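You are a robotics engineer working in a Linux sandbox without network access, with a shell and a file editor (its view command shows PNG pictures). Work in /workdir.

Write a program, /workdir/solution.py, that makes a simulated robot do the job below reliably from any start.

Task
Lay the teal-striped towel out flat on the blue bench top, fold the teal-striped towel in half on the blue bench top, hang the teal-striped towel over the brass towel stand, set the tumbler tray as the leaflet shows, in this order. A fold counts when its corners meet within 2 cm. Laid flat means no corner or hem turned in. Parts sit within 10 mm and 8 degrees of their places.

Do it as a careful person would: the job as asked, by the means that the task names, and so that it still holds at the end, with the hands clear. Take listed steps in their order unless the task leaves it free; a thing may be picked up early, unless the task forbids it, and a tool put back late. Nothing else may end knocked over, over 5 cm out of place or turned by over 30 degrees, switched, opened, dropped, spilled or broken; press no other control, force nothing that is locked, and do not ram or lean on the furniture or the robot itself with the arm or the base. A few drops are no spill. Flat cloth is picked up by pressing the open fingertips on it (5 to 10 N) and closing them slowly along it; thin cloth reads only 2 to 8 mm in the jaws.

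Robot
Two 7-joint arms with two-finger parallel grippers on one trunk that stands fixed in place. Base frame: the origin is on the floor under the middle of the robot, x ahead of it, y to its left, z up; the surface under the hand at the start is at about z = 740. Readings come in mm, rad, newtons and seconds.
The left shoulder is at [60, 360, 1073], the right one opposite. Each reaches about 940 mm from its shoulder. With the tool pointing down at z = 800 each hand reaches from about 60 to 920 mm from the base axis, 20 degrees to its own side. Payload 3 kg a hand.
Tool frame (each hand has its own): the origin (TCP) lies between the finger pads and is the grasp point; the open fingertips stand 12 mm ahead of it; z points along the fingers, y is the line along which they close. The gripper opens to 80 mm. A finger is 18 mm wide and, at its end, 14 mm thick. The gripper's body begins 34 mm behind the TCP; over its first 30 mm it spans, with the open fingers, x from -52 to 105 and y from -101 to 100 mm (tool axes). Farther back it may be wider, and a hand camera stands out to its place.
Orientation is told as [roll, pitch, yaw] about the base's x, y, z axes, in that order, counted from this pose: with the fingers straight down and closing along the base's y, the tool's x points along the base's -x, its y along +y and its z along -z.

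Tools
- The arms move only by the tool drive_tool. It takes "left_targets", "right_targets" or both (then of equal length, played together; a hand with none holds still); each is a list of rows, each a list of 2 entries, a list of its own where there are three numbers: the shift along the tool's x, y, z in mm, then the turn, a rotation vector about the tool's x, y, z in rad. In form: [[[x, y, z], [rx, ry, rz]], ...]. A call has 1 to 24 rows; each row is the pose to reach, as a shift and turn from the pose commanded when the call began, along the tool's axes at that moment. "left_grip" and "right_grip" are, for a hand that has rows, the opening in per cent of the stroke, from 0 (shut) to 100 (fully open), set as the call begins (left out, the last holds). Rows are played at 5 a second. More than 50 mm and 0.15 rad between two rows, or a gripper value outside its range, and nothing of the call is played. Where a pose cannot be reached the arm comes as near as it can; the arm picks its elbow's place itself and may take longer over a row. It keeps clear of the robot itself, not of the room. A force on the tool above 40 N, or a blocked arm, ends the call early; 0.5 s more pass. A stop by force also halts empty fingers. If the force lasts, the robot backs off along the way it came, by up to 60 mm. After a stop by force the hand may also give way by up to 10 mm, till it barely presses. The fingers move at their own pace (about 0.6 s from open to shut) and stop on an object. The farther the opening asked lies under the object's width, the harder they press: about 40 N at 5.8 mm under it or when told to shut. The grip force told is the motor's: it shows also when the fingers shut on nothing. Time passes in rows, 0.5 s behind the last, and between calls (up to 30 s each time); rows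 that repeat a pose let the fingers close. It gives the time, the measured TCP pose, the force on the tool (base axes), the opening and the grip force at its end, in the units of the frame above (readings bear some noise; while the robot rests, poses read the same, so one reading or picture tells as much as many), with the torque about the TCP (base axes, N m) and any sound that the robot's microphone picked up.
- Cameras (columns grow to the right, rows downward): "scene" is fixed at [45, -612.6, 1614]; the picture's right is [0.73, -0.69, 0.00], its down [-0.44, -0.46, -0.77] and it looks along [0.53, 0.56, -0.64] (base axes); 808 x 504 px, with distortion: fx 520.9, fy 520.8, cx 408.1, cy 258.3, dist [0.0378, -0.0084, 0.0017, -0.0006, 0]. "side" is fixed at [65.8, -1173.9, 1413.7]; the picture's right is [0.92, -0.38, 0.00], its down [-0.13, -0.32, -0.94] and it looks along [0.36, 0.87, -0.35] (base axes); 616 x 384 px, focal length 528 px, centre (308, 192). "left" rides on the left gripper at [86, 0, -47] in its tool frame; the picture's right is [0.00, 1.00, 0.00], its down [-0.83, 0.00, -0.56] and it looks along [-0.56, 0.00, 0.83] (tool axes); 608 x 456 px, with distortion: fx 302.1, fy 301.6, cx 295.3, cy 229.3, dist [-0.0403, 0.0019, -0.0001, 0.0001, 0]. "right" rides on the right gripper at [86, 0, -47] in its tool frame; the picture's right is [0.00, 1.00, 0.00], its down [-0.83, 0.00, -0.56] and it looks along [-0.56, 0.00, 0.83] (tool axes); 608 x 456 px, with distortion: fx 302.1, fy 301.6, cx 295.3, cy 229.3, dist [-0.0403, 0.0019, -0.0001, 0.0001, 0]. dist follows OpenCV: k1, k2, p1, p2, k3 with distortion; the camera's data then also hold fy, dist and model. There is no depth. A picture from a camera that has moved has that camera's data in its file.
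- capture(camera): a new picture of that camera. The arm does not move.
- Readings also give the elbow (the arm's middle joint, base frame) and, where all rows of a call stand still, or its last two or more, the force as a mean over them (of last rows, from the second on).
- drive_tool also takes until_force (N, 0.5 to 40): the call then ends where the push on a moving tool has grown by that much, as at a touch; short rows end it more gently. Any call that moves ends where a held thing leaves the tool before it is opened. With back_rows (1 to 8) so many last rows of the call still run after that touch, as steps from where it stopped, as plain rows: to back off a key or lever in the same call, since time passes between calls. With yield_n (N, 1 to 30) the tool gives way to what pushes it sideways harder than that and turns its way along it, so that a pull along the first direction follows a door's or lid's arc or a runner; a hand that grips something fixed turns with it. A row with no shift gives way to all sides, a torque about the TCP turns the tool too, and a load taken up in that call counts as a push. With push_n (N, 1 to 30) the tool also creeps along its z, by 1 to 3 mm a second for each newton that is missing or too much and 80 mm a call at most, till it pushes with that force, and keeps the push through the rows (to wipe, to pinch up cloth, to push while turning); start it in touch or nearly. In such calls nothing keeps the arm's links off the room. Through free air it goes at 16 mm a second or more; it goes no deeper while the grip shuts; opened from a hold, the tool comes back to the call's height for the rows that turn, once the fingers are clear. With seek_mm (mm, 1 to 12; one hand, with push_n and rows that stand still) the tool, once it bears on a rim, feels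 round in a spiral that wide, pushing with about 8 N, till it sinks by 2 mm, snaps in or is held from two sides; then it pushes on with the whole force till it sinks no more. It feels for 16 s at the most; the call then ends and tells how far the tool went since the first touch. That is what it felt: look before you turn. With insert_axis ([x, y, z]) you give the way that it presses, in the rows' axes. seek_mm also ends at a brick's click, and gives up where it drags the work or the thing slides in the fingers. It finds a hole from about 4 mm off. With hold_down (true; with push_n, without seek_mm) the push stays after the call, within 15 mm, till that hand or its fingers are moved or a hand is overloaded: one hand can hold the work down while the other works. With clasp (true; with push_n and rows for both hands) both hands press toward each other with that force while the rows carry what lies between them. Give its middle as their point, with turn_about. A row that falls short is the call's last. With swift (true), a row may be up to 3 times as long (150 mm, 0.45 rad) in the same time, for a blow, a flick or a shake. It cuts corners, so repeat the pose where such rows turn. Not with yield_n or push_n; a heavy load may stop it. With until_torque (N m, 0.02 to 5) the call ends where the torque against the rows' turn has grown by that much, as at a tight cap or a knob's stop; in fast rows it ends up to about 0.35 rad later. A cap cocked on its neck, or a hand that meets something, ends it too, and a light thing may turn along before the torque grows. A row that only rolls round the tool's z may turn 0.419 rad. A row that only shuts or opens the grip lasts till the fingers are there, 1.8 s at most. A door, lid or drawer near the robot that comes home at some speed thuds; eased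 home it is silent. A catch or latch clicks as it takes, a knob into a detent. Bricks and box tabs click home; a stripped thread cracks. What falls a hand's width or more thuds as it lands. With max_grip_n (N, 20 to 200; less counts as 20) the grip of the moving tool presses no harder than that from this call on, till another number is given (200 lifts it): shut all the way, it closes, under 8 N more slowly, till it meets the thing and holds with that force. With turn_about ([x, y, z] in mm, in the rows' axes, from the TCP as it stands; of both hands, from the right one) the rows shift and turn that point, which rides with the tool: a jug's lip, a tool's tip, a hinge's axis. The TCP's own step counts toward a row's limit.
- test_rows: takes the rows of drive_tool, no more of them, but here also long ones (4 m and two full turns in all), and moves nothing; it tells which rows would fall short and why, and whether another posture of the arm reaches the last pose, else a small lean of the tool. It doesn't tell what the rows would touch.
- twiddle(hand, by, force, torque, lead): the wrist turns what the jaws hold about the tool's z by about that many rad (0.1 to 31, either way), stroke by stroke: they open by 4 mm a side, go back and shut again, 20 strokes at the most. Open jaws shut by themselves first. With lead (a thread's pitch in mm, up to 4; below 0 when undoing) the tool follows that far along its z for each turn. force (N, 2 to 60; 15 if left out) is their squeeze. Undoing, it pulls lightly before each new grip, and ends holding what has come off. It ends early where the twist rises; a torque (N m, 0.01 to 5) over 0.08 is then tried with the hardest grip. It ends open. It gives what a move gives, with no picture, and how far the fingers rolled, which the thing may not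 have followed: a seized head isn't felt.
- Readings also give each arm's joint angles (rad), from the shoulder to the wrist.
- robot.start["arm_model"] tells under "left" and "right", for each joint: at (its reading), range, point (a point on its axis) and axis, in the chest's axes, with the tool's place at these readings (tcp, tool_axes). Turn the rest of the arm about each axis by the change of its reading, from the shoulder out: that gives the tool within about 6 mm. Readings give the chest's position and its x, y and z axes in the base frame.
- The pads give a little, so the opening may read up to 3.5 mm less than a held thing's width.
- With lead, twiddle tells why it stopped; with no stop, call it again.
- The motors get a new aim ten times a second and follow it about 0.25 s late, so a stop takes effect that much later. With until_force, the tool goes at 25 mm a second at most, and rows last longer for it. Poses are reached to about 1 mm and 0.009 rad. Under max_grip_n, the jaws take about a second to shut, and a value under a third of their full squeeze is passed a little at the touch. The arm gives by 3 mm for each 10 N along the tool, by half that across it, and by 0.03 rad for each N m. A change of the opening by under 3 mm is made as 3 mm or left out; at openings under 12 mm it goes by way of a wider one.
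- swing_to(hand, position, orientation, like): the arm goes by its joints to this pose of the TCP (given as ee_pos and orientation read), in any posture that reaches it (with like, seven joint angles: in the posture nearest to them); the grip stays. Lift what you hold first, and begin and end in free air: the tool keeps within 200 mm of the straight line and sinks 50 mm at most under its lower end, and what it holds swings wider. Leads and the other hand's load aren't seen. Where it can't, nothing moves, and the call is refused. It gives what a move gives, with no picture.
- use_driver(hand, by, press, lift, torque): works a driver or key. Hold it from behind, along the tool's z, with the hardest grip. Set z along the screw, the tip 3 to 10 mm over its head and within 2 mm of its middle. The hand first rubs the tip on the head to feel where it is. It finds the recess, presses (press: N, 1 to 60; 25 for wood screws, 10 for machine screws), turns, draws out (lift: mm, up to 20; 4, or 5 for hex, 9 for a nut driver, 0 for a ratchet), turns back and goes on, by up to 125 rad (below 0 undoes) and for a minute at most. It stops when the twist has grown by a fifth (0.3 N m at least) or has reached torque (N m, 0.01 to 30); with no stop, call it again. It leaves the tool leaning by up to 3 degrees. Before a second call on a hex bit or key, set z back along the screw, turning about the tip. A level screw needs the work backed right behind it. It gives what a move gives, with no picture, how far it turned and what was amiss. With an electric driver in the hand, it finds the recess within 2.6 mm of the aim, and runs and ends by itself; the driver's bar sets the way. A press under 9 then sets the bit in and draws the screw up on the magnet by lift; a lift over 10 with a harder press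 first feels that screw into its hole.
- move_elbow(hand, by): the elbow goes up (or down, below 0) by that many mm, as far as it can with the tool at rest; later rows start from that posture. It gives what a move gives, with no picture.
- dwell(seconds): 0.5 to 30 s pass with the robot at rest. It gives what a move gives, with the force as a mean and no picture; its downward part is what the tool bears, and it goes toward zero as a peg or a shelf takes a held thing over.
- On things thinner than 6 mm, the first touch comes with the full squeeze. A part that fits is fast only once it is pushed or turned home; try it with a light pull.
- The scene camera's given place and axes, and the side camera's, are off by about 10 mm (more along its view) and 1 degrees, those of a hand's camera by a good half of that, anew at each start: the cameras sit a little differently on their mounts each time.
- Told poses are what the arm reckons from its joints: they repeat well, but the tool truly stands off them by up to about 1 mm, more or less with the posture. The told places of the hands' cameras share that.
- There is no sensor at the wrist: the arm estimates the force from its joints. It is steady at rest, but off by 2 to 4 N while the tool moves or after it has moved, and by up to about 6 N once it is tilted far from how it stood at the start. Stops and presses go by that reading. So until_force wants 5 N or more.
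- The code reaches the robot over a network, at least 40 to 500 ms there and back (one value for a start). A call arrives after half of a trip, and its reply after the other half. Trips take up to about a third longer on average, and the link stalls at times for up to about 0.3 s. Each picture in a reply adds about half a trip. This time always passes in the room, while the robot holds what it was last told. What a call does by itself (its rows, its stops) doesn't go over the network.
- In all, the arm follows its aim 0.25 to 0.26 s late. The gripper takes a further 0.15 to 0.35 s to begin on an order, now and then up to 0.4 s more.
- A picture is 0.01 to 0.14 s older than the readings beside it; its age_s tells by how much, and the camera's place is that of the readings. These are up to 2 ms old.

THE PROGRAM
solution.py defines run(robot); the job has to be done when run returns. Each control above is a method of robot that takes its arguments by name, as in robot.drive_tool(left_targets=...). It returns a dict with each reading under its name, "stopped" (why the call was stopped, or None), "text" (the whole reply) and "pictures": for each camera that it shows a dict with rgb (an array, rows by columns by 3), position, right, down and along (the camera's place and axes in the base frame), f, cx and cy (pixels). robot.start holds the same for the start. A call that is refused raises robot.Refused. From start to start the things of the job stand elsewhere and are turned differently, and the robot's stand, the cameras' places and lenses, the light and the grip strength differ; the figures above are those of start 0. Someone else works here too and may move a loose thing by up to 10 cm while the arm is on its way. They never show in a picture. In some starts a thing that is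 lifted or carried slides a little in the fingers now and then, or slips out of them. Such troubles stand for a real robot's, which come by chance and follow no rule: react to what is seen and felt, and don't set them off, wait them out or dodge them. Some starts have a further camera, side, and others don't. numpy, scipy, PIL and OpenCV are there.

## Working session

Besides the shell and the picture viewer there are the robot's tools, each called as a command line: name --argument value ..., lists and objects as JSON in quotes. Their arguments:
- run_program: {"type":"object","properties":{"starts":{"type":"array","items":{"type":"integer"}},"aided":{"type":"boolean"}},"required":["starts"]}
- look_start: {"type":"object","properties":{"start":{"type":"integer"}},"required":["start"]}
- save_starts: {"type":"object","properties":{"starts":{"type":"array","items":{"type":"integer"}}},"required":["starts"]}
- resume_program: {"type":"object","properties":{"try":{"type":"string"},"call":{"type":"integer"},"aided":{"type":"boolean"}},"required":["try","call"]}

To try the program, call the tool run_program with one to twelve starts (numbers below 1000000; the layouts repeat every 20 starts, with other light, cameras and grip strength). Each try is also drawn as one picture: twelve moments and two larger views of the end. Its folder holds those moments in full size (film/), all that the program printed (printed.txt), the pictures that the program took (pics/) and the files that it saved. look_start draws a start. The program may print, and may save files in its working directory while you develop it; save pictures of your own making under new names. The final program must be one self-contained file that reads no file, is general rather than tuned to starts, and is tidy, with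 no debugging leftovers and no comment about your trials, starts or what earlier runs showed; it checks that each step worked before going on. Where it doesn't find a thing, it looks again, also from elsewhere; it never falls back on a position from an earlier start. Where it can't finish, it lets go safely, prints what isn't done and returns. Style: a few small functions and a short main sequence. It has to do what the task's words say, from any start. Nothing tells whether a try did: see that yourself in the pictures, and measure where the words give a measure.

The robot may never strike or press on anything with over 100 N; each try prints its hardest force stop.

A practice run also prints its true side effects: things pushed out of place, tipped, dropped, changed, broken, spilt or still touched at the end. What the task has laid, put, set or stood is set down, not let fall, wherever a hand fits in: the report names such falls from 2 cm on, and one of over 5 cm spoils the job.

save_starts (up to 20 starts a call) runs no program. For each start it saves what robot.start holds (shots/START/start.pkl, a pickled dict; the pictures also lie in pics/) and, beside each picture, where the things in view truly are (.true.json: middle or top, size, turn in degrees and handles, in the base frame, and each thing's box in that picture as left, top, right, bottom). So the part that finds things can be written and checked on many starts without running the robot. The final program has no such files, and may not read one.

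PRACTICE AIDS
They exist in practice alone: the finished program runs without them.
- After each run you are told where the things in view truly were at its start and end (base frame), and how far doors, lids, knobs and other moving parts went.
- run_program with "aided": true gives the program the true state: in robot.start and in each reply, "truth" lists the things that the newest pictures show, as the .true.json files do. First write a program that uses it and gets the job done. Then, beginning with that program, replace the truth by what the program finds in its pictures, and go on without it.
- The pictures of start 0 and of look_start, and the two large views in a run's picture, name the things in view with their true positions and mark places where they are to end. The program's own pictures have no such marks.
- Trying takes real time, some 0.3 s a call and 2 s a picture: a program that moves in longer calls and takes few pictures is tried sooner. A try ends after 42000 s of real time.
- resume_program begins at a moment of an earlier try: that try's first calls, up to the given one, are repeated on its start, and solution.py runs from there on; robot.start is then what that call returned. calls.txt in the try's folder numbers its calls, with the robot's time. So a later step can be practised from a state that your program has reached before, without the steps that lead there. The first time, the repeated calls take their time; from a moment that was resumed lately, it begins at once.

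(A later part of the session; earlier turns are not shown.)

```bash
cd /workdir && ls && wc -l src/*.py && cat make.sh && cat src/p1.py
```

```text
base.py
lg.sh
lib0.py
make.sh
montage.py
pics
runs
sheet.py
shots
solution.py
src
src_ctx4
start0
t1.py
tmp
   60 src/dev.py
   16 src/layouts.py
  404 src/p1.py
  182 src/p2.py
   81 src/p3.py
  233 src/p4.py
  152 src/p5.py
  213 src/p6.py
   15 src/t.py
   15 src/t0.py
   25 src/t_drop.py
 1396 total
#!/bin/bash
# make.sh [dev tail files...]
cd /workdir; cat src/p[1-9].py "$@" > solution.py; python3 -m pyflakes solution.py 2>/dev/null; python3 -c "import ast;ast.parse(open('solution.py').read())"; wc -l solution.py
"""Lay a towel flat, fold it, hang it over its stand, then set the tumbler tray.

Lengths are in mm and angles in degrees, in the base frame. A hand's pose is
[x, y, z, roll, pitch, yaw]; the place of a thing on the bench is [x, y, yaw].
"""
import itertools
from collections import namedtuple
from contextlib import suppress

import cv2
import numpy as np
from scipy.optimize import least_squares
from scipy.spatial.transform import Rotation

HANDS = ("left", "right")
SHOULDER = {"left": np.array([60, 360, 1073]), "right": np.array([60, -360, 1073])}
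MID_YAW = {"left": -65, "right": 65}       # middle of each wrist's travel
CAMERA = np.array([86, 0, -47])            # hand camera in the tool frame
CAMERA_TILT = 34                           # between its view and the fingers

BENCH = 740
CLOTH = BENCH + 4
TOWEL_LENGTH, TOWEL_WIDTH = 480, 298
INSET = 20                                 # a corner is pinched this far inside both edges
RAIL, RAIL_LENGTH = BENCH + 213, 360
LEAFLET_SLOPE, LEAFLET_HEIGHT = np.tan(np.radians(30)), 262
TRAY_FLOOR, RING_OFFSET = BENCH + 6, 47    # the rings lie this far from the tray's middle
MAT_RADIUS, MAT_TOP = 38, TRAY_FLOOR + 6
MAT_CENTRE, SLOTS = BENCH + 44, (22, -22)  # where the mats stand in their rack
GLASS_HEIGHT = 85


class Setback(Exception):
    """A step did not come out as it should."""


class OutOfReach(Setback):
    """An arm cannot get where it is needed."""


# ------------------------------------------------------------------ geometry

def unit(yaw):
    return np.array([np.cos(np.radians(yaw)), np.sin(np.radians(yaw))])


def bearing(vector):
    return np.degrees(np.arctan2(vector[1], vector[0]))


def wrap(angle, middle=0, period=360):
    return (angle - middle + period / 2) % period - period / 2 + middle


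def ramp(value, low, high):
    return np.clip((value - low) / (high - low), 0, 1)


def lattice(*ticks):
    return np.array(list(itertools.product(*ticks)), float)


def rod(start, end, count):
    return np.linspace(start, end, count)


def ring(radius, z, angles=range(0, 360, 20)):
    return np.array([[*(radius * unit(angle)), z] for angle in angles])


def put(points, places):
    """Points of a thing's own frame in the base frame, for one place or many."""
    x, y, yaw = np.moveaxis(np.asarray(places, float)[..., None], -2, 0)
    u, v, z = np.asarray(points, float).T
    cos, sin = np.cos(np.radians(yaw)), np.sin(np.radians(yaw))
    return np.stack(np.broadcast_arrays(x + u * cos - v * sin, y + u * sin + v * cos, z), -1)


def axes_of(pose):
    turn = Rotation.from_euler("xyz", np.asarray(pose)[..., 3:], degrees=True)
    return turn.as_matrix() @ np.diag([-1, 1, -1])


def hand_pose(xy, z, yaw, pitch=0, roll=0):
    return np.array([xy[0], xy[1], z, roll, pitch, yaw], float)


def shifted(pose, dx=0, dy=0, dz=0):
    return pose + [dx, dy, dz, 0, 0, 0]


def backed_off(pose, distance):
    return shifted(pose, *(-distance * axes_of(pose)[:, 2]))


def viewpoint(xy, distance, yaw=0, tilt=5, aside=0):
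    """The hand's pose from which its camera sees a spot of the bench, `tilt` off the vertical
    and `aside` off the picture's middle, away from the fingers."""
    pose = hand_pose(xy, BENCH, yaw, CAMERA_TILT - aside - tilt)
    ahead, across = unit(CAMERA_TILT - aside)
    return shifted(pose, *(-axes_of(pose) @ (CAMERA + distance * np.array([-across, 0, ahead]))))


# ------------------------------------------------------------------ pictures

class View:
    """A hand camera's picture, with the correction of that camera's mount."""

    def __init__(self, picture, mount=np.zeros(6)):
        told = np.column_stack([picture[key] for key in ("right", "down", "along")])
        self.origin = picture["position"] + told @ mount[3:]
        self.axes = told @ Rotation.from_rotvec(mount[:3]).as_matrix()
        self.lens = np.array([[picture["f"], 0, picture["cx"]],
                              [0, picture.get("fy", picture["f"]), picture["cy"]], [0, 0, 1]])
        self.dist = np.array(picture.get("dist", np.zeros(5)), float)
        self.rgb = np.asarray(picture["rgb"])
        self.maps = {}

    def pixels(self, points):
        x, y, z = np.moveaxis((points - self.origin) @ self.axes, -1, 0)
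        x, y = x / np.maximum(z, 1), y / np.maximum(z, 1)
        r2 = np.minimum(x * x + y * y, 3)
        gain = 1 + self.dist[0] * r2 + self.dist[1] * r2 * r2
        return np.stack([x * gain, y * gain], -1) * np.diag(self.lens)[:2] + self.lens[:2, 2]

    def rays(self, pixels):
        """Unit directions in the camera's own axes."""
        flat = cv2.undistortPoints(pixels.reshape(-1, 1, 2), self.lens, self.dist)[:, 0]
        rays = np.column_stack([flat, np.ones(len(flat))])
        return rays / np.linalg.norm(rays, axis=1, keepdims=True)

    def read(self, image, points):
        """The image's values where the points appear; NaN outside the picture."""
        pixels = self.pixels(points).astype(np.float32).reshape(-1, 2)
        rows = np.resize(pixels, (len(pixels) // 1000 + 1, 1000, 2))
        values = cv2.remap(image, rows, None, cv2.INTER_LINEAR, borderValue=(np.nan,) * 3)
        return values.reshape(-1, *image.shape[2:])[:len(pixels)].reshape(
            points.shape[:-1] + image.shape[2:])

    def logs(self):
        return np.log(cv2.GaussianBlur(self.rgb.astype(np.float32), (0, 0), 0.7) + 2)

    def classify(self, tint, pose, opening):
        """Rate each pixel from 0 to 1 for each material, by its colour against the bench's."""
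        logs = self.logs()
        red, blue = (logs[..., c] - logs[..., 1] - tint[c] for c in (0, 2))
        bench = ramp(np.hypot(red, blue), 0.09, 0.04)
        light = logs[..., 1] - np.median(logs[..., 1][bench >= min(1, bench.max())])
        white = ramp(light + 1.5 * np.clip(red - blue, 0, 0.2), 0.35, 0.55) * ramp(blue, -0.35, -0.25)
        teal = ramp(red - 0.8 * blue, -0.05, -0.25)
        warm = ramp(red, 0.12, 0.22) * ramp(blue, -0.25, -0.4)
        maps = {"bench": bench * ramp(light, 0.5, 0.35), "teal": teal, "warm": warm,
                "stripe": ramp(red - 0.8 * blue, 0.12, -0.05),
                "striped": cv2.dilate(teal, np.ones((21, 21))),
                "cloth": np.minimum(white + teal, 1),
                "mat": warm * ramp(blue, -0.65, -0.95),
                "brass": warm * ramp(red, 0.45, 0.35),
                "green": ramp(blue, -0.08, -0.2) * ramp(red, 0.04, -0.04) * (1 - teal),
                "brown": ramp(red, 0.15, 0.35) * ramp(red + blue, -0.12, 0.02),
                "tray": ramp(red, 0.03, 0.07) * ramp(red - blue, 0.45, 0.35) * ramp(light, 0.3, 0.1)}
        hidden = np.zeros(light.shape, np.float32)
        for side in (1, -1):
            finger = [[x, side * (opening / 2 + y), z] for x in (-12, 12)
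                      for y, z in ((-4, 14), (17, 14), (-4, -12), (17, -4), (8, -34), (46, -34))]
            outline = self.pixels(pose[:3] + finger @ axes_of(pose).T).astype(np.int32)
            cv2.fillConvexPoly(hidden, cv2.convexHull(outline), np.nan)
        self.maps = {name: (cv2.GaussianBlur(image, (0, 0), 0.7) + hidden).astype(np.float32)
                     for name, image in maps.items()}
        return self


def bench_tint(views):
    """Log colour of the bench against its green: the bluest wide area in one camera's pictures."""
    spots = lattice(range(250, 900, 10), range(-600, 500, 10), [BENCH])
    colours = np.concatenate([view.read(view.logs(), spots) for view in views])
    colours = (colours - colours[:, 1:2])[~np.isnan(colours[:, 0])]
    blueness = colours[:, 2] - colours[:, 0]
    return np.median(colours[abs(blueness - np.percentile(blueness, 85)) < 0.06], axis=0)


def match_features(views):
    """Features seen in two views: the two views' numbers and the ray in each."""
    found = []
    for view in views:
        grey = cv2.cvtColor(view.rgb, cv2.COLOR_RGB2GRAY)
        keys, looks = cv2.SIFT_create(1200, contrastThreshold=0.015).detectAndCompute(grey, None)
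        found.append((view.rays(cv2.KeyPoint_convert(keys) - 0.25), looks))
    pairs = [(i, j, found[i][0][best.queryIdx], found[j][0][best.trainIdx])
             for i, j in itertools.combinations(range(len(views)), 2)
             for best, second in cv2.BFMatcher().knnMatch(found[i][1], found[j][1], k=2)
             if best.distance < 0.8 * second.distance]
    return [np.array(column) for column in zip(*pairs)]


def calibrate(shots):
    """The mounts that make the matched rays of (hand, picture) shots meet, and where they meet."""
    first, second, ray_a, ray_b = match_features([View(picture) for _, picture in shots])
    spread = np.tile(np.repeat([0.01, 7], 3), 2)

    def meet(guess):
        mounts = dict(zip(HANDS, (guess * spread).reshape(2, 6)))
        views = [View(picture, mounts[hand]) for hand, picture in shots]
        axes, origins = np.array([v.axes for v in views]), np.array([v.origin for v in views])
        a, b = np.einsum("nij,nj->ni", axes[first], ray_a), np.einsum("nij,nj->ni", axes[second], ray_b)
        base, normal = origins[second] - origins[first], np.cross(a, b)
        size = np.linalg.norm(normal, axis=1)
        s, t = ((np.cross(base, ray) * normal).sum(1) / size ** 2 for ray in (b, a))
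        miss = views[0].lens[0, 0] * (base * normal).sum(1) / size / np.hypot(s, t)
        sound = (size > 0.1) & (np.minimum(s, t) > 200) & (np.minimum(s, t) < 1600)
        return miss, sound, origins[first] + a * s[:, None], mounts

    guess = np.zeros(12)
    for gate, scale in ((15, 3), (4, 0.5), (1.5, 0.5)):
        miss, sound = meet(guess)[:2]
        keep = sound & (abs(miss) < gate)
        guess = least_squares(lambda g: np.r_[meet(g)[0][keep] / scale, g], guess, loss="soft_l1").x
    points, mounts = meet(guess)[2:]
    return mounts, points[keep]


# ------------------------------------------------------------ finding things

# A model has a landmark, which must show its material, and cues: each is a material,
# points of the thing that show it and points beside the thing that do not.
Model = namedtuple("Model", "material landmark cues")
Match = namedtuple("Match", "place score")


def glass_radius(from_mouth):
    return np.interp(from_mouth, [0, GLASS_HEIGHT], [29.5, 23.7])


def glass_points(margin=0):
    return np.concatenate([ring(glass_radius(z) + margin, BENCH + z) for z in (2, 42, 84)])


def glass_model(colour):
    return Model(colour, [0, 0, BENCH + 42], [(colour, glass_points(-3), None)])


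def standing_model(colour, z):
    """The outline of a glass that stands mouth down at a height, seen along its x."""
    def silhouette(margin):
        sides = [ring(glass_radius(up) + margin, z + up, (-90, 90)) for up in range(25, 80, 10)]
        return np.concatenate([ring(glass_radius(85) + margin, z + 85, range(-90, 91, 10)), *sides])
    return Model(colour, [0, 0, z + 85], [(colour, np.r_[silhouette(-2), silhouette(-6)], np.r_[silhouette(2), silhouette(6)])])


def lying_model(colour):
    """The outline of a glass that lies with its mouth toward its x, seen from above."""
    def silhouette(margin):
        sides = [[GLASS_HEIGHT / 2 - up, side * (glass_radius(up) + margin), BENCH + glass_radius(up)]
                 for up in range(5, 85, 5) for side in (1, -1)]
        ends = lattice(np.array([1, -1]) * (GLASS_HEIGHT / 2 + 2 * margin), range(-18, 19, 6), [BENCH + 27])
        return np.r_[sides, ends]
    return Model(colour, [0, 0, BENCH + 27], [(colour, np.r_[silhouette(-2), silhouette(-6)], np.r_[silhouette(2), silhouette(6)])])


def mat_arcs(slots, *radii):
    return np.array([[r * c, slot, MAT_CENTRE + r * s] for slot in slots for r in radii
                     for c, s in map(unit, range(0, 181, 18))]).reshape(-1, 3)


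def rack_model(slots):
    return Model("warm", [0, 0, BENCH + 20], [("mat", mat_arcs(slots, 27, 31, 35), mat_arcs(slots, 39, 43))])


def rim_model():
    """A standing mat, seen edge on."""
    return Model("mat", [0, 0, MAT_CENTRE + 36], [("mat", mat_arcs((-2, 0, 2), 36), mat_arcs((-7, -5, 5, 7), 36))])


def mat_model(z):
    return Model("mat", [0, 0, z], [("mat", np.r_[ring(31, z), ring(35, z)], np.r_[ring(39, z), ring(43, z)])])


def outline(half_x, half_y, z, count=10):
    corners = [[half_x * i, half_y * j, z] for i, j in ((1, 1), (-1, 1), (-1, -1), (1, -1), (1, 1))]
    return np.concatenate([rod(a, b, count) for a, b in zip(corners, corners[1:])])


def tray_model():
    def rims(z, *margins):
        return np.concatenate([outline(100 + m, 53 + m, z) for m in margins])
    return Model("tray", [0, 0, TRAY_FLOOR], [("tray", rims(BENCH + 7, -2, -8), rims(BENCH + 4, 3, 9))])


def stand_points(count):
    ends = [[-RAIL_LENGTH / 2, 0, RAIL], [RAIL_LENGTH / 2, 0, RAIL]]
    return np.concatenate([rod(*ends, count)] + [rod(end, [*end[:2], BENCH + 5], count) for end in ends])


def stand_model():
    skin = np.concatenate([stand_points(10) + offset for offset in 4 * np.r_[np.eye(3), -np.eye(3)]])
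    return Model("brass", [0, 0, RAIL], [("brass", skin, None)])


def patch(side, along, across=(3, 9, 16), z=CLOTH):
    """Points of the towel, given from a corner along its long edge and across, in the frame
    of that corner's pinch point: x runs in along the long edge, the hem toward y * side."""
    return (lattice(along, across, [z]) - [INSET, INSET, 0]) * [1, side, 1]


def stripe_cue(side, across):
    return "stripe", patch(side, (19, 22, 42, 63, 73), across), patch(side, (5, 11, 29, 35, 51), across)


def edge_cues(side, z=CLOTH):
    along, across = (6, 14, 24, 34, 46), (4, 9, 14)
    return [("cloth", patch(side, (4, 9), across, z), patch(side, (-4, -9), across, z)),
            ("cloth", patch(side, along, (3, 7), z), patch(side, along, (-3, -7), z))]


def corner_model(side):
    """A corner that lies flat."""
    return Model("teal", patch(side, [68], [10])[0], edge_cues(side) + [stripe_cue(side, (3, 9, 16))])


def tip_model(side):
    """A corner that sticks out of a heap, however bent; a pleat has more cloth beside it."""
    free = "cloth", patch(side, (6, 20, 34), (3, 7)), patch(side, (-8, 6, 20, 34), (-14, -22, -32))
    striped = "striped", patch(side, (22, 42, 60), [6]), None
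    return Model("striped", patch(side, [55], [8])[0], edge_cues(side) + [free, striped])


def crease_model(side):
    return Model("cloth", [0, 0, CLOTH + 8], edge_cues(side, CLOTH + 8))


def shown(views, material, points):
    """How much each point looks like a material, as a mean over the views that see it."""
    values = np.array([view.read(view.maps[material], points) for view in views])
    seen = ~np.isnan(values)
    return np.where(seen, values, 0).sum(0) / np.maximum(seen.sum(0), min(len(views), 2))


def score(views, cues, places):
    """From 0 to 1; every cue has to fit for a high score."""
    def level(material, points):
        return 0 if points is None else shown(views, material, put(points, places)).mean(-1)
    contrasts = [level(material, on) - level(material, off) for material, on, off in cues]
    return (np.mean(contrasts, axis=0) + np.min(contrasts, axis=0)) / 2


def refine(views, cues, place, turn):
    steps = lattice((0, -1, 1), (0, -1, 1), (0, -1, 1)) * [3, 3, turn]
    for shrink in 0.85 ** np.arange(16):
        trials = place + steps * shrink
        scores = score(views, cues, trials)
        place = trials[scores.argmax()]
    return Match(place, scores.max())


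def search(views, model, spots, yaws=(0,), count=1):
    """The best matches of a model whose landmark is at one of the spots, best first."""
    there = shown(views, model.material, np.column_stack([spots, np.full(len(spots), model.landmark[2])]))
    spots = spots[np.argsort(-there)[:min((there > 0.4).sum(), 2500)]]
    if not len(spots):
        return [Match(np.zeros(3), 0)]
    places = [np.column_stack([spots - put([model.landmark], [0, 0, yaw])[0, :2], np.full(len(spots), yaw)])
              for yaw in yaws]
    scores = np.concatenate([score(views, model.cues, part) for part in places])
    places, matches = np.concatenate(places), []
    for _ in range(count):
        place = places[scores.argmax()]
        matches.append(refine(views, model.cues, place, np.ptp(yaws) / len(yaws) / 2))
        scores[np.linalg.norm(places[:, :2] - place[:2], axis=1) < 50] = -1
    return sorted(matches, key=lambda match: -match.score)


def around(xy, span, step=3):
    ticks = np.arange(-span, span + 1, step)
    return lattice(ticks, ticks) + xy[:2]


def locate(views, model, guess, span, turn=0):
    """The best match within `span` and `turn` of a guessed place."""
    landmark = put([model.landmark], guess)[0]
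    return search(views, model, around(landmark, span), guess[2] + np.linspace(-turn, turn, turn // 4 + 1))[0]


def find_front(views):
    """x of the bench's front edge."""
    xs = np.arange(120, 620, 2)
    spots = lattice(xs, range(-550, 400, 10), [BENCH]).reshape(len(xs), -1, 3)
    blue = np.median(shown(views, "bench", spots), axis=1)
    return xs[np.argmax(blue > 0.3)]


def find_leaflet(points, front):
    """The middle of the leaflet's lower edge with the way it faces, and its half width."""
    points = points[(points[:, 0] > front + 280) & (abs(points[:, 2] - BENCH - 140) < 125)]
    best = np.zeros(len(points), bool)
    for yaw in np.arange(-40, 40, 0.5):
        depth = points[:, :2] @ unit(yaw) - (points[:, 2] - BENCH) * LEAFLET_SLOPE
        near = abs(depth[:, None] - depth[::5]) < 4
        on = near[:, near.sum(0).argmax()]
        if on.sum() > best.sum():
            best, facing, distance = on, yaw, np.median(depth[on])
    if best.sum() < 30:
        raise Setback("the leaflet was not found")
    low, high = np.percentile(points[best, :2] @ unit(facing + 90), [1, 99])
    middle = distance * unit(facing) + (low + high) / 2 * unit(facing + 90)
    return np.array([*middle, facing]), (high - low) / 2 + 30
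```

```bash
cd /workdir && cat src/p2.py src/p3.py
```

```text
# ------------------------------------------------------------------ the robot

def hand_boxes(opening):
    """Boxes in the tool frame round the fingers, their links, body, camera, handle and wrist."""
    half = opening / 2
    return np.array([[[-10, -half - 15, -10], [10, half + 15, 12]],
                     [[-12, -half - 35, -34], [12, half + 35, -10]],
                     [[-52, -101, -110], [35, 101, -34]],
                     [[35, -22, -72], [108, 22, -30]],
                     [[-92, -25, -150], [0, 25, -100]],
                     [[-60, -60, -270], [60, 60, -110]]])


LOAD = np.array([[-34, -34, -72], [34, 34, 22]])      # round a mat or glass in the fingers


def box_distance(points, low, high):
    """From each point to a box; below zero inside it."""
    beyond = np.maximum(low - points, points - high)
    return np.linalg.norm(np.maximum(beyond, 0), axis=-1) + np.minimum(beyond.max(-1), 0)


def between(waypoints, step=45, turn=7.5):
    """Poses that lead through the waypoints, for one hand or for both, in small enough steps."""
    poses = []
    for start, end in zip(waypoints, waypoints[1:]):
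        change = (end - start).reshape(-1, 6)
        count = max(np.linalg.norm(change[:, :3], axis=1).max() / step, abs(change[:, 3:]).sum(1).max() / turn)
        poses.extend(np.linspace(start, end, int(np.ceil(count)) + 1)[1:])
    return np.array(poses or waypoints[-1:])


def rows_from(start, poses):
    axes = axes_of(start)
    turns = Rotation.from_matrix(axes.T @ axes_of(poses)).as_rotvec()
    return np.stack([(poses[:, :3] - start[:3]) @ axes, turns], 1).tolist()


class Cell:
    """The robot, with what it has found out about its cameras and the bench."""

    def __init__(self, robot):
        self.robot, self.state = robot, dict(robot.start)
        self.mounts, self.tints = {}, {}
        self.shapes = {name: thing.shape for name, thing in THINGS.items()}
        self.shapes["mat"] = ring(MAT_RADIUS, BENCH + 6)
        self.places, self.bodies = {}, {}
        self.front, self.towel, self.load, self.setbacks = None, None, None, 0

    def pose(self, hand):
        roll, pitch, yaw = np.degrees(self.state[hand + "_orientation"])
        return np.array([*self.state[hand + "_ee_pos"], roll, pitch, wrap(yaw, MID_YAW[hand])])

    def width(self, hand):
        return self.state[hand + "_width"]

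    def picture(self, hand):
        return self.robot.capture(camera=hand)["pictures"][hand]

    def look(self, hand):
        view = View(self.picture(hand), self.mounts[hand])
        return view.classify(self.tints[hand], self.pose(hand), self.width(hand))

    def note(self, name, place):
        self.places[name], self.bodies[name] = place, put(self.shapes[name], place)

    def obstacles(self, without=()):
        return np.concatenate([body for name, body in self.bodies.items() if name not in without])

    def clearance(self, hand, poses, opening, without=()):
        """The least room that the hand and its load have at any of these poses, both from the
        things on the bench and from the pose where the elbow is fully bent."""
        points, boxes, least = self.obstacles(without), hand_boxes(opening), 60
        for pose in np.reshape(poses, (-1, 6)):
            axes = axes_of(pose)
            flange = pose[:3] - 207 * axes[:, 2]
            inward = np.cross(axes[:, 2], np.cross(SHOULDER[hand] - flange, axes[:, 2]))
            wrist = flange + 88 * inward / np.linalg.norm(inward)
            near = points[np.linalg.norm(points - pose[:3], axis=1) < 340] - pose[:3]
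            least = min(least, np.linalg.norm(points - wrist, axis=1).min() - 85,
                        (np.linalg.norm(SHOULDER[hand] - wrist) - 150) / 4,
                        box_distance((near @ axes)[:, None], boxes[:, 0], boxes[:, 1]).min(initial=least))
            if self.load and hand == "right":
                least = box_distance(near, *LOAD).min(initial=least)
        return least

    def reaches(self, paths):
        """Whether the hands can follow these waypoints from where they are."""
        waypoints = [np.array([self.pose(hand) for hand in paths]), *np.stack(list(paths.values()), 1)]
        poses = between(waypoints, step=1000, turn=100)
        rows = {hand + "_targets": rows_from(self.pose(hand), poses[:, i]) for i, hand in enumerate(paths)}
        return "short" not in self.robot.test_rows(**rows)["text"]

    def move(self, paths, opening=None, step=45, hold=0, **options):
        """Lead hands through their waypoints, {hand: poses}; tells whether a touch ended it."""
        starts = np.array([self.pose(hand) for hand in paths])
        poses = between([starts, *np.stack(list(paths.values()), 1)], step)
        poses = np.concatenate([poses, poses[-1:].repeat(hold, 0)])
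        for part in np.array_split(poses, -(-len(poses) // 22)):
            for i, hand in enumerate(paths):
                options[hand + "_targets"] = rows_from(starts[i], part[:, i])
                if opening is not None:
                    options[hand + "_grip"] = opening / 0.8
            self.state.update(self.robot.drive_tool(**options))
            if self.state["stopped"] and "as was asked" in self.state["stopped"]:
                return True
            if self.state["stopped"]:
                raise Setback(self.state["stopped"])
            starts = part[-1]
            missed = max(np.linalg.norm(self.pose(hand)[:3] - starts[i, :3]) for i, hand in enumerate(paths))
            if missed > 10 and "push_n" not in options:
                raise OutOfReach("an arm did not reach its pose")
        return False

    def grip(self, hand, opening, hold=2, **options):
        self.move({hand: [self.pose(hand)]}, opening, hold=hold, **options)

    def route(self, hand, poses):
        """The lowest clear way to the first of these poses from which the arm can follow the rest."""
        start, goal = self.pose(hand), poses[0]

        def via(pose, height, out=0):
            radial = pose[:2] - SHOULDER[hand][:2]
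            return shifted(pose, *(max(out - np.linalg.norm(radial), 0) * unit(bearing(radial))), max(height - pose[2], 0))
        middle = (start + goal) / 2
        routes = [[via(start, height, out), via(middle, height, 1.1 * out), via(goal, height, out), goal]
                  for height in (0, BENCH + 180, BENCH + 260, BENCH + 340) for out in (0, 360)]
        opening = self.width(hand)
        ends = max(self.clearance(hand, [start, goal], opening) - 2, -5)
        rooms = np.array([self.clearance(hand, between([start, *route], 25), opening) for route in routes])
        order = np.argsort(-np.minimum(rooms, min(25, ends)), kind="stable")
        return next((routes[i] for i in order[rooms[order] >= min(5, ends)][:3]
                     if self.reaches({hand: routes[i] + list(poses[1:])})), None)

    def unwind(self, hand):
        """Rise and swing back into the posture of the start."""
        pose, first = self.pose(hand), self.robot.start
        with suppress(Setback):
            self.move({hand: [shifted(pose, dz=max(BENCH + 340 - pose[2], 0))]})
        if self.pose(hand)[2] > BENCH + 200:
            with suppress(self.robot.Refused):
                self.state.update(self.robot.swing_to(hand=hand, position=[420, 1.05 * SHOULDER[hand][1], BENCH + 400],
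                                                      orientation=[0, 0, 0], like=first[hand + "_joint angles"]))

    def go(self, hand, ways, opening, what, without=(), enough=15):
        """Of several lists of waypoints, take the first that has room and is in reach, and travel
        to its beginning. If the arm's posture is in the way, unwind it and try once more."""
        routes = {}

        def usable(way):
            routes[hand] = self.route(hand, way)
            return routes[hand]
        for last in (False, True):
            try:
                way = choose(ways, lambda way: self.clearance(hand, between(way, 25), opening, without),
                             usable, what, enough)
                self.move({hand: routes[hand]}, None if self.load and hand == "right" else opening)
                return way
            except OutOfReach:
                if last:
                    raise
                self.unwind(hand)

    def park(self, hand):
        self.go(hand, [[hand_pose([420, 1.05 * SHOULDER[hand][1]], BENCH + 380, MID_YAW[hand] / 2)]], 80, "park")


def choose(options, room, usable, what, enough=15, least=3):
    """The first usable option with enough room; failing that, the usable one with the most."""
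    tight = []
    for option in options:
        space = room(option)
        if space >= enough and usable(option):
            return option
        if least <= space < enough:
            tight.append((-space, len(tight), option))
    for _, _, option in sorted(tight):
        if usable(option):
            return option
    raise OutOfReach("there is no room to " + what)


# ------------------------------------------------------------------ the survey

def stand_shape():
    feet = [ring(26, BENCH + 5) + [x, 0, 0] for x in (-RAIL_LENGTH / 2, RAIL_LENGTH / 2)]
    return np.concatenate([stand_points(24) + offset for offset in 9 * np.r_[np.eye(3), -np.eye(3)]] + feet)


def leaflet_shape(half_width):
    across, up = lattice(np.linspace(-half_width, half_width, 30), np.linspace(0, LEAFLET_HEIGHT, 18)).T
    return np.column_stack([up * LEAFLET_SLOPE, across, BENCH + up])


def rack_shape(slots):
    return np.concatenate([outline(40, 36, BENCH + 40), mat_arcs(slots, MAT_RADIUS)])


Thing = namedtuple("Thing", "model yaws shape")
THINGS = {"stand": Thing(stand_model(), range(-15, 16, 3), stand_shape()),
          "tray": Thing(tray_model(), range(0, 180, 10), outline(100, 53, BENCH + 9, 20)),
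          "rack": Thing(rack_model(SLOTS), range(-90, 90, 10), rack_shape(SLOTS)),
          "green": Thing(glass_model("green"), (0,), glass_points()),
          "brown": Thing(glass_model("brown"), (0,), glass_points())}

SURVEY = [{"left": [viewpoint([520, 150], 560)], "right": [viewpoint([570, -300], 560)]},
          {"left": [viewpoint([600, 330], 520, 35, 25)], "right": [viewpoint([600, -380], 500, -35, 25)]},
          {"left": [viewpoint([620, 40], 480, -60, 32)], "right": [viewpoint([620, -200], 480, 60, 32)]}]


def bench_spots(cell):
    """Spots of the bench that are not behind the leaflet."""
    spots = lattice(np.arange(cell.front, cell.front + 520, 4), np.arange(-720, 620, 4))
    leaflet = cell.places["leaflet"]
    depth, across = ((spots - leaflet[:2]) @ unit(leaflet[2] + turn) for turn in (0, 90))
    return spots[(depth < 0) | (abs(across) > 220)]


def survey(cell):
    """Look over the bench, calibrate the hand cameras on it and find every thing but the towel."""
    shots = []
    for paths in [None] + SURVEY:
        if paths:
            cell.move(paths, 80, hold=1)
        shots += [(hand, cell.picture(hand), cell.pose(hand)) for hand in HANDS]
    cell.mounts, points = calibrate([shot[:2] for shot in shots])
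    cell.tints = {hand: bench_tint([View(picture) for _, picture, _ in shots[i::2]])
                  for i, hand in enumerate(HANDS)}
    views = [View(picture, cell.mounts[hand]).classify(cell.tints[hand], pose, 80)
             for hand, picture, pose in shots]
    cell.front = find_front(views[2:4])
    leaflet, half_width = find_leaflet(points, cell.front)
    cell.shapes["leaflet"] = leaflet_shape(half_width)
    cell.note("leaflet", leaflet)
    for name, thing in THINGS.items():
        match = search(views, thing.model, bench_spots(cell), thing.yaws)[0]
        if match.score < 0.3:
            raise Setback("the %s was not found" % name)
        cell.note(name, match.place)
    cell.towel = np.array([cell.front + 180, cell.places["stand"][1] - 330, 0])


def recheck(cell, view):
    """Follow up loose things that a view shows to have been moved."""
    for name in ("tray", "rack", "green", "brown"):
        thing, place = THINGS[name], cell.places[name]
        if score([view], thing.model.cues, place) < 0.3:
            match = search([view], thing.model, around(place, 120, 4), thing.yaws)[0]
            if match.score > 0.55:
                cell.note(name, match.place)


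def overview(cell, xy, distance=470):
    """The left camera's view of a spot from above, with the right arm and the fingers out of its way."""
    cell.park("right")
    ways = [[viewpoint(xy, distance - less, yaw, tilt, 10)]
            for less in (0, 60) for yaw in (0, -30) for tilt in np.roll((15, 22, 8), cell.setbacks)]
    cell.go("left", ways, 0, "look at the towel")
    view = cell.look("left")
    recheck(cell, view)
    return view
```

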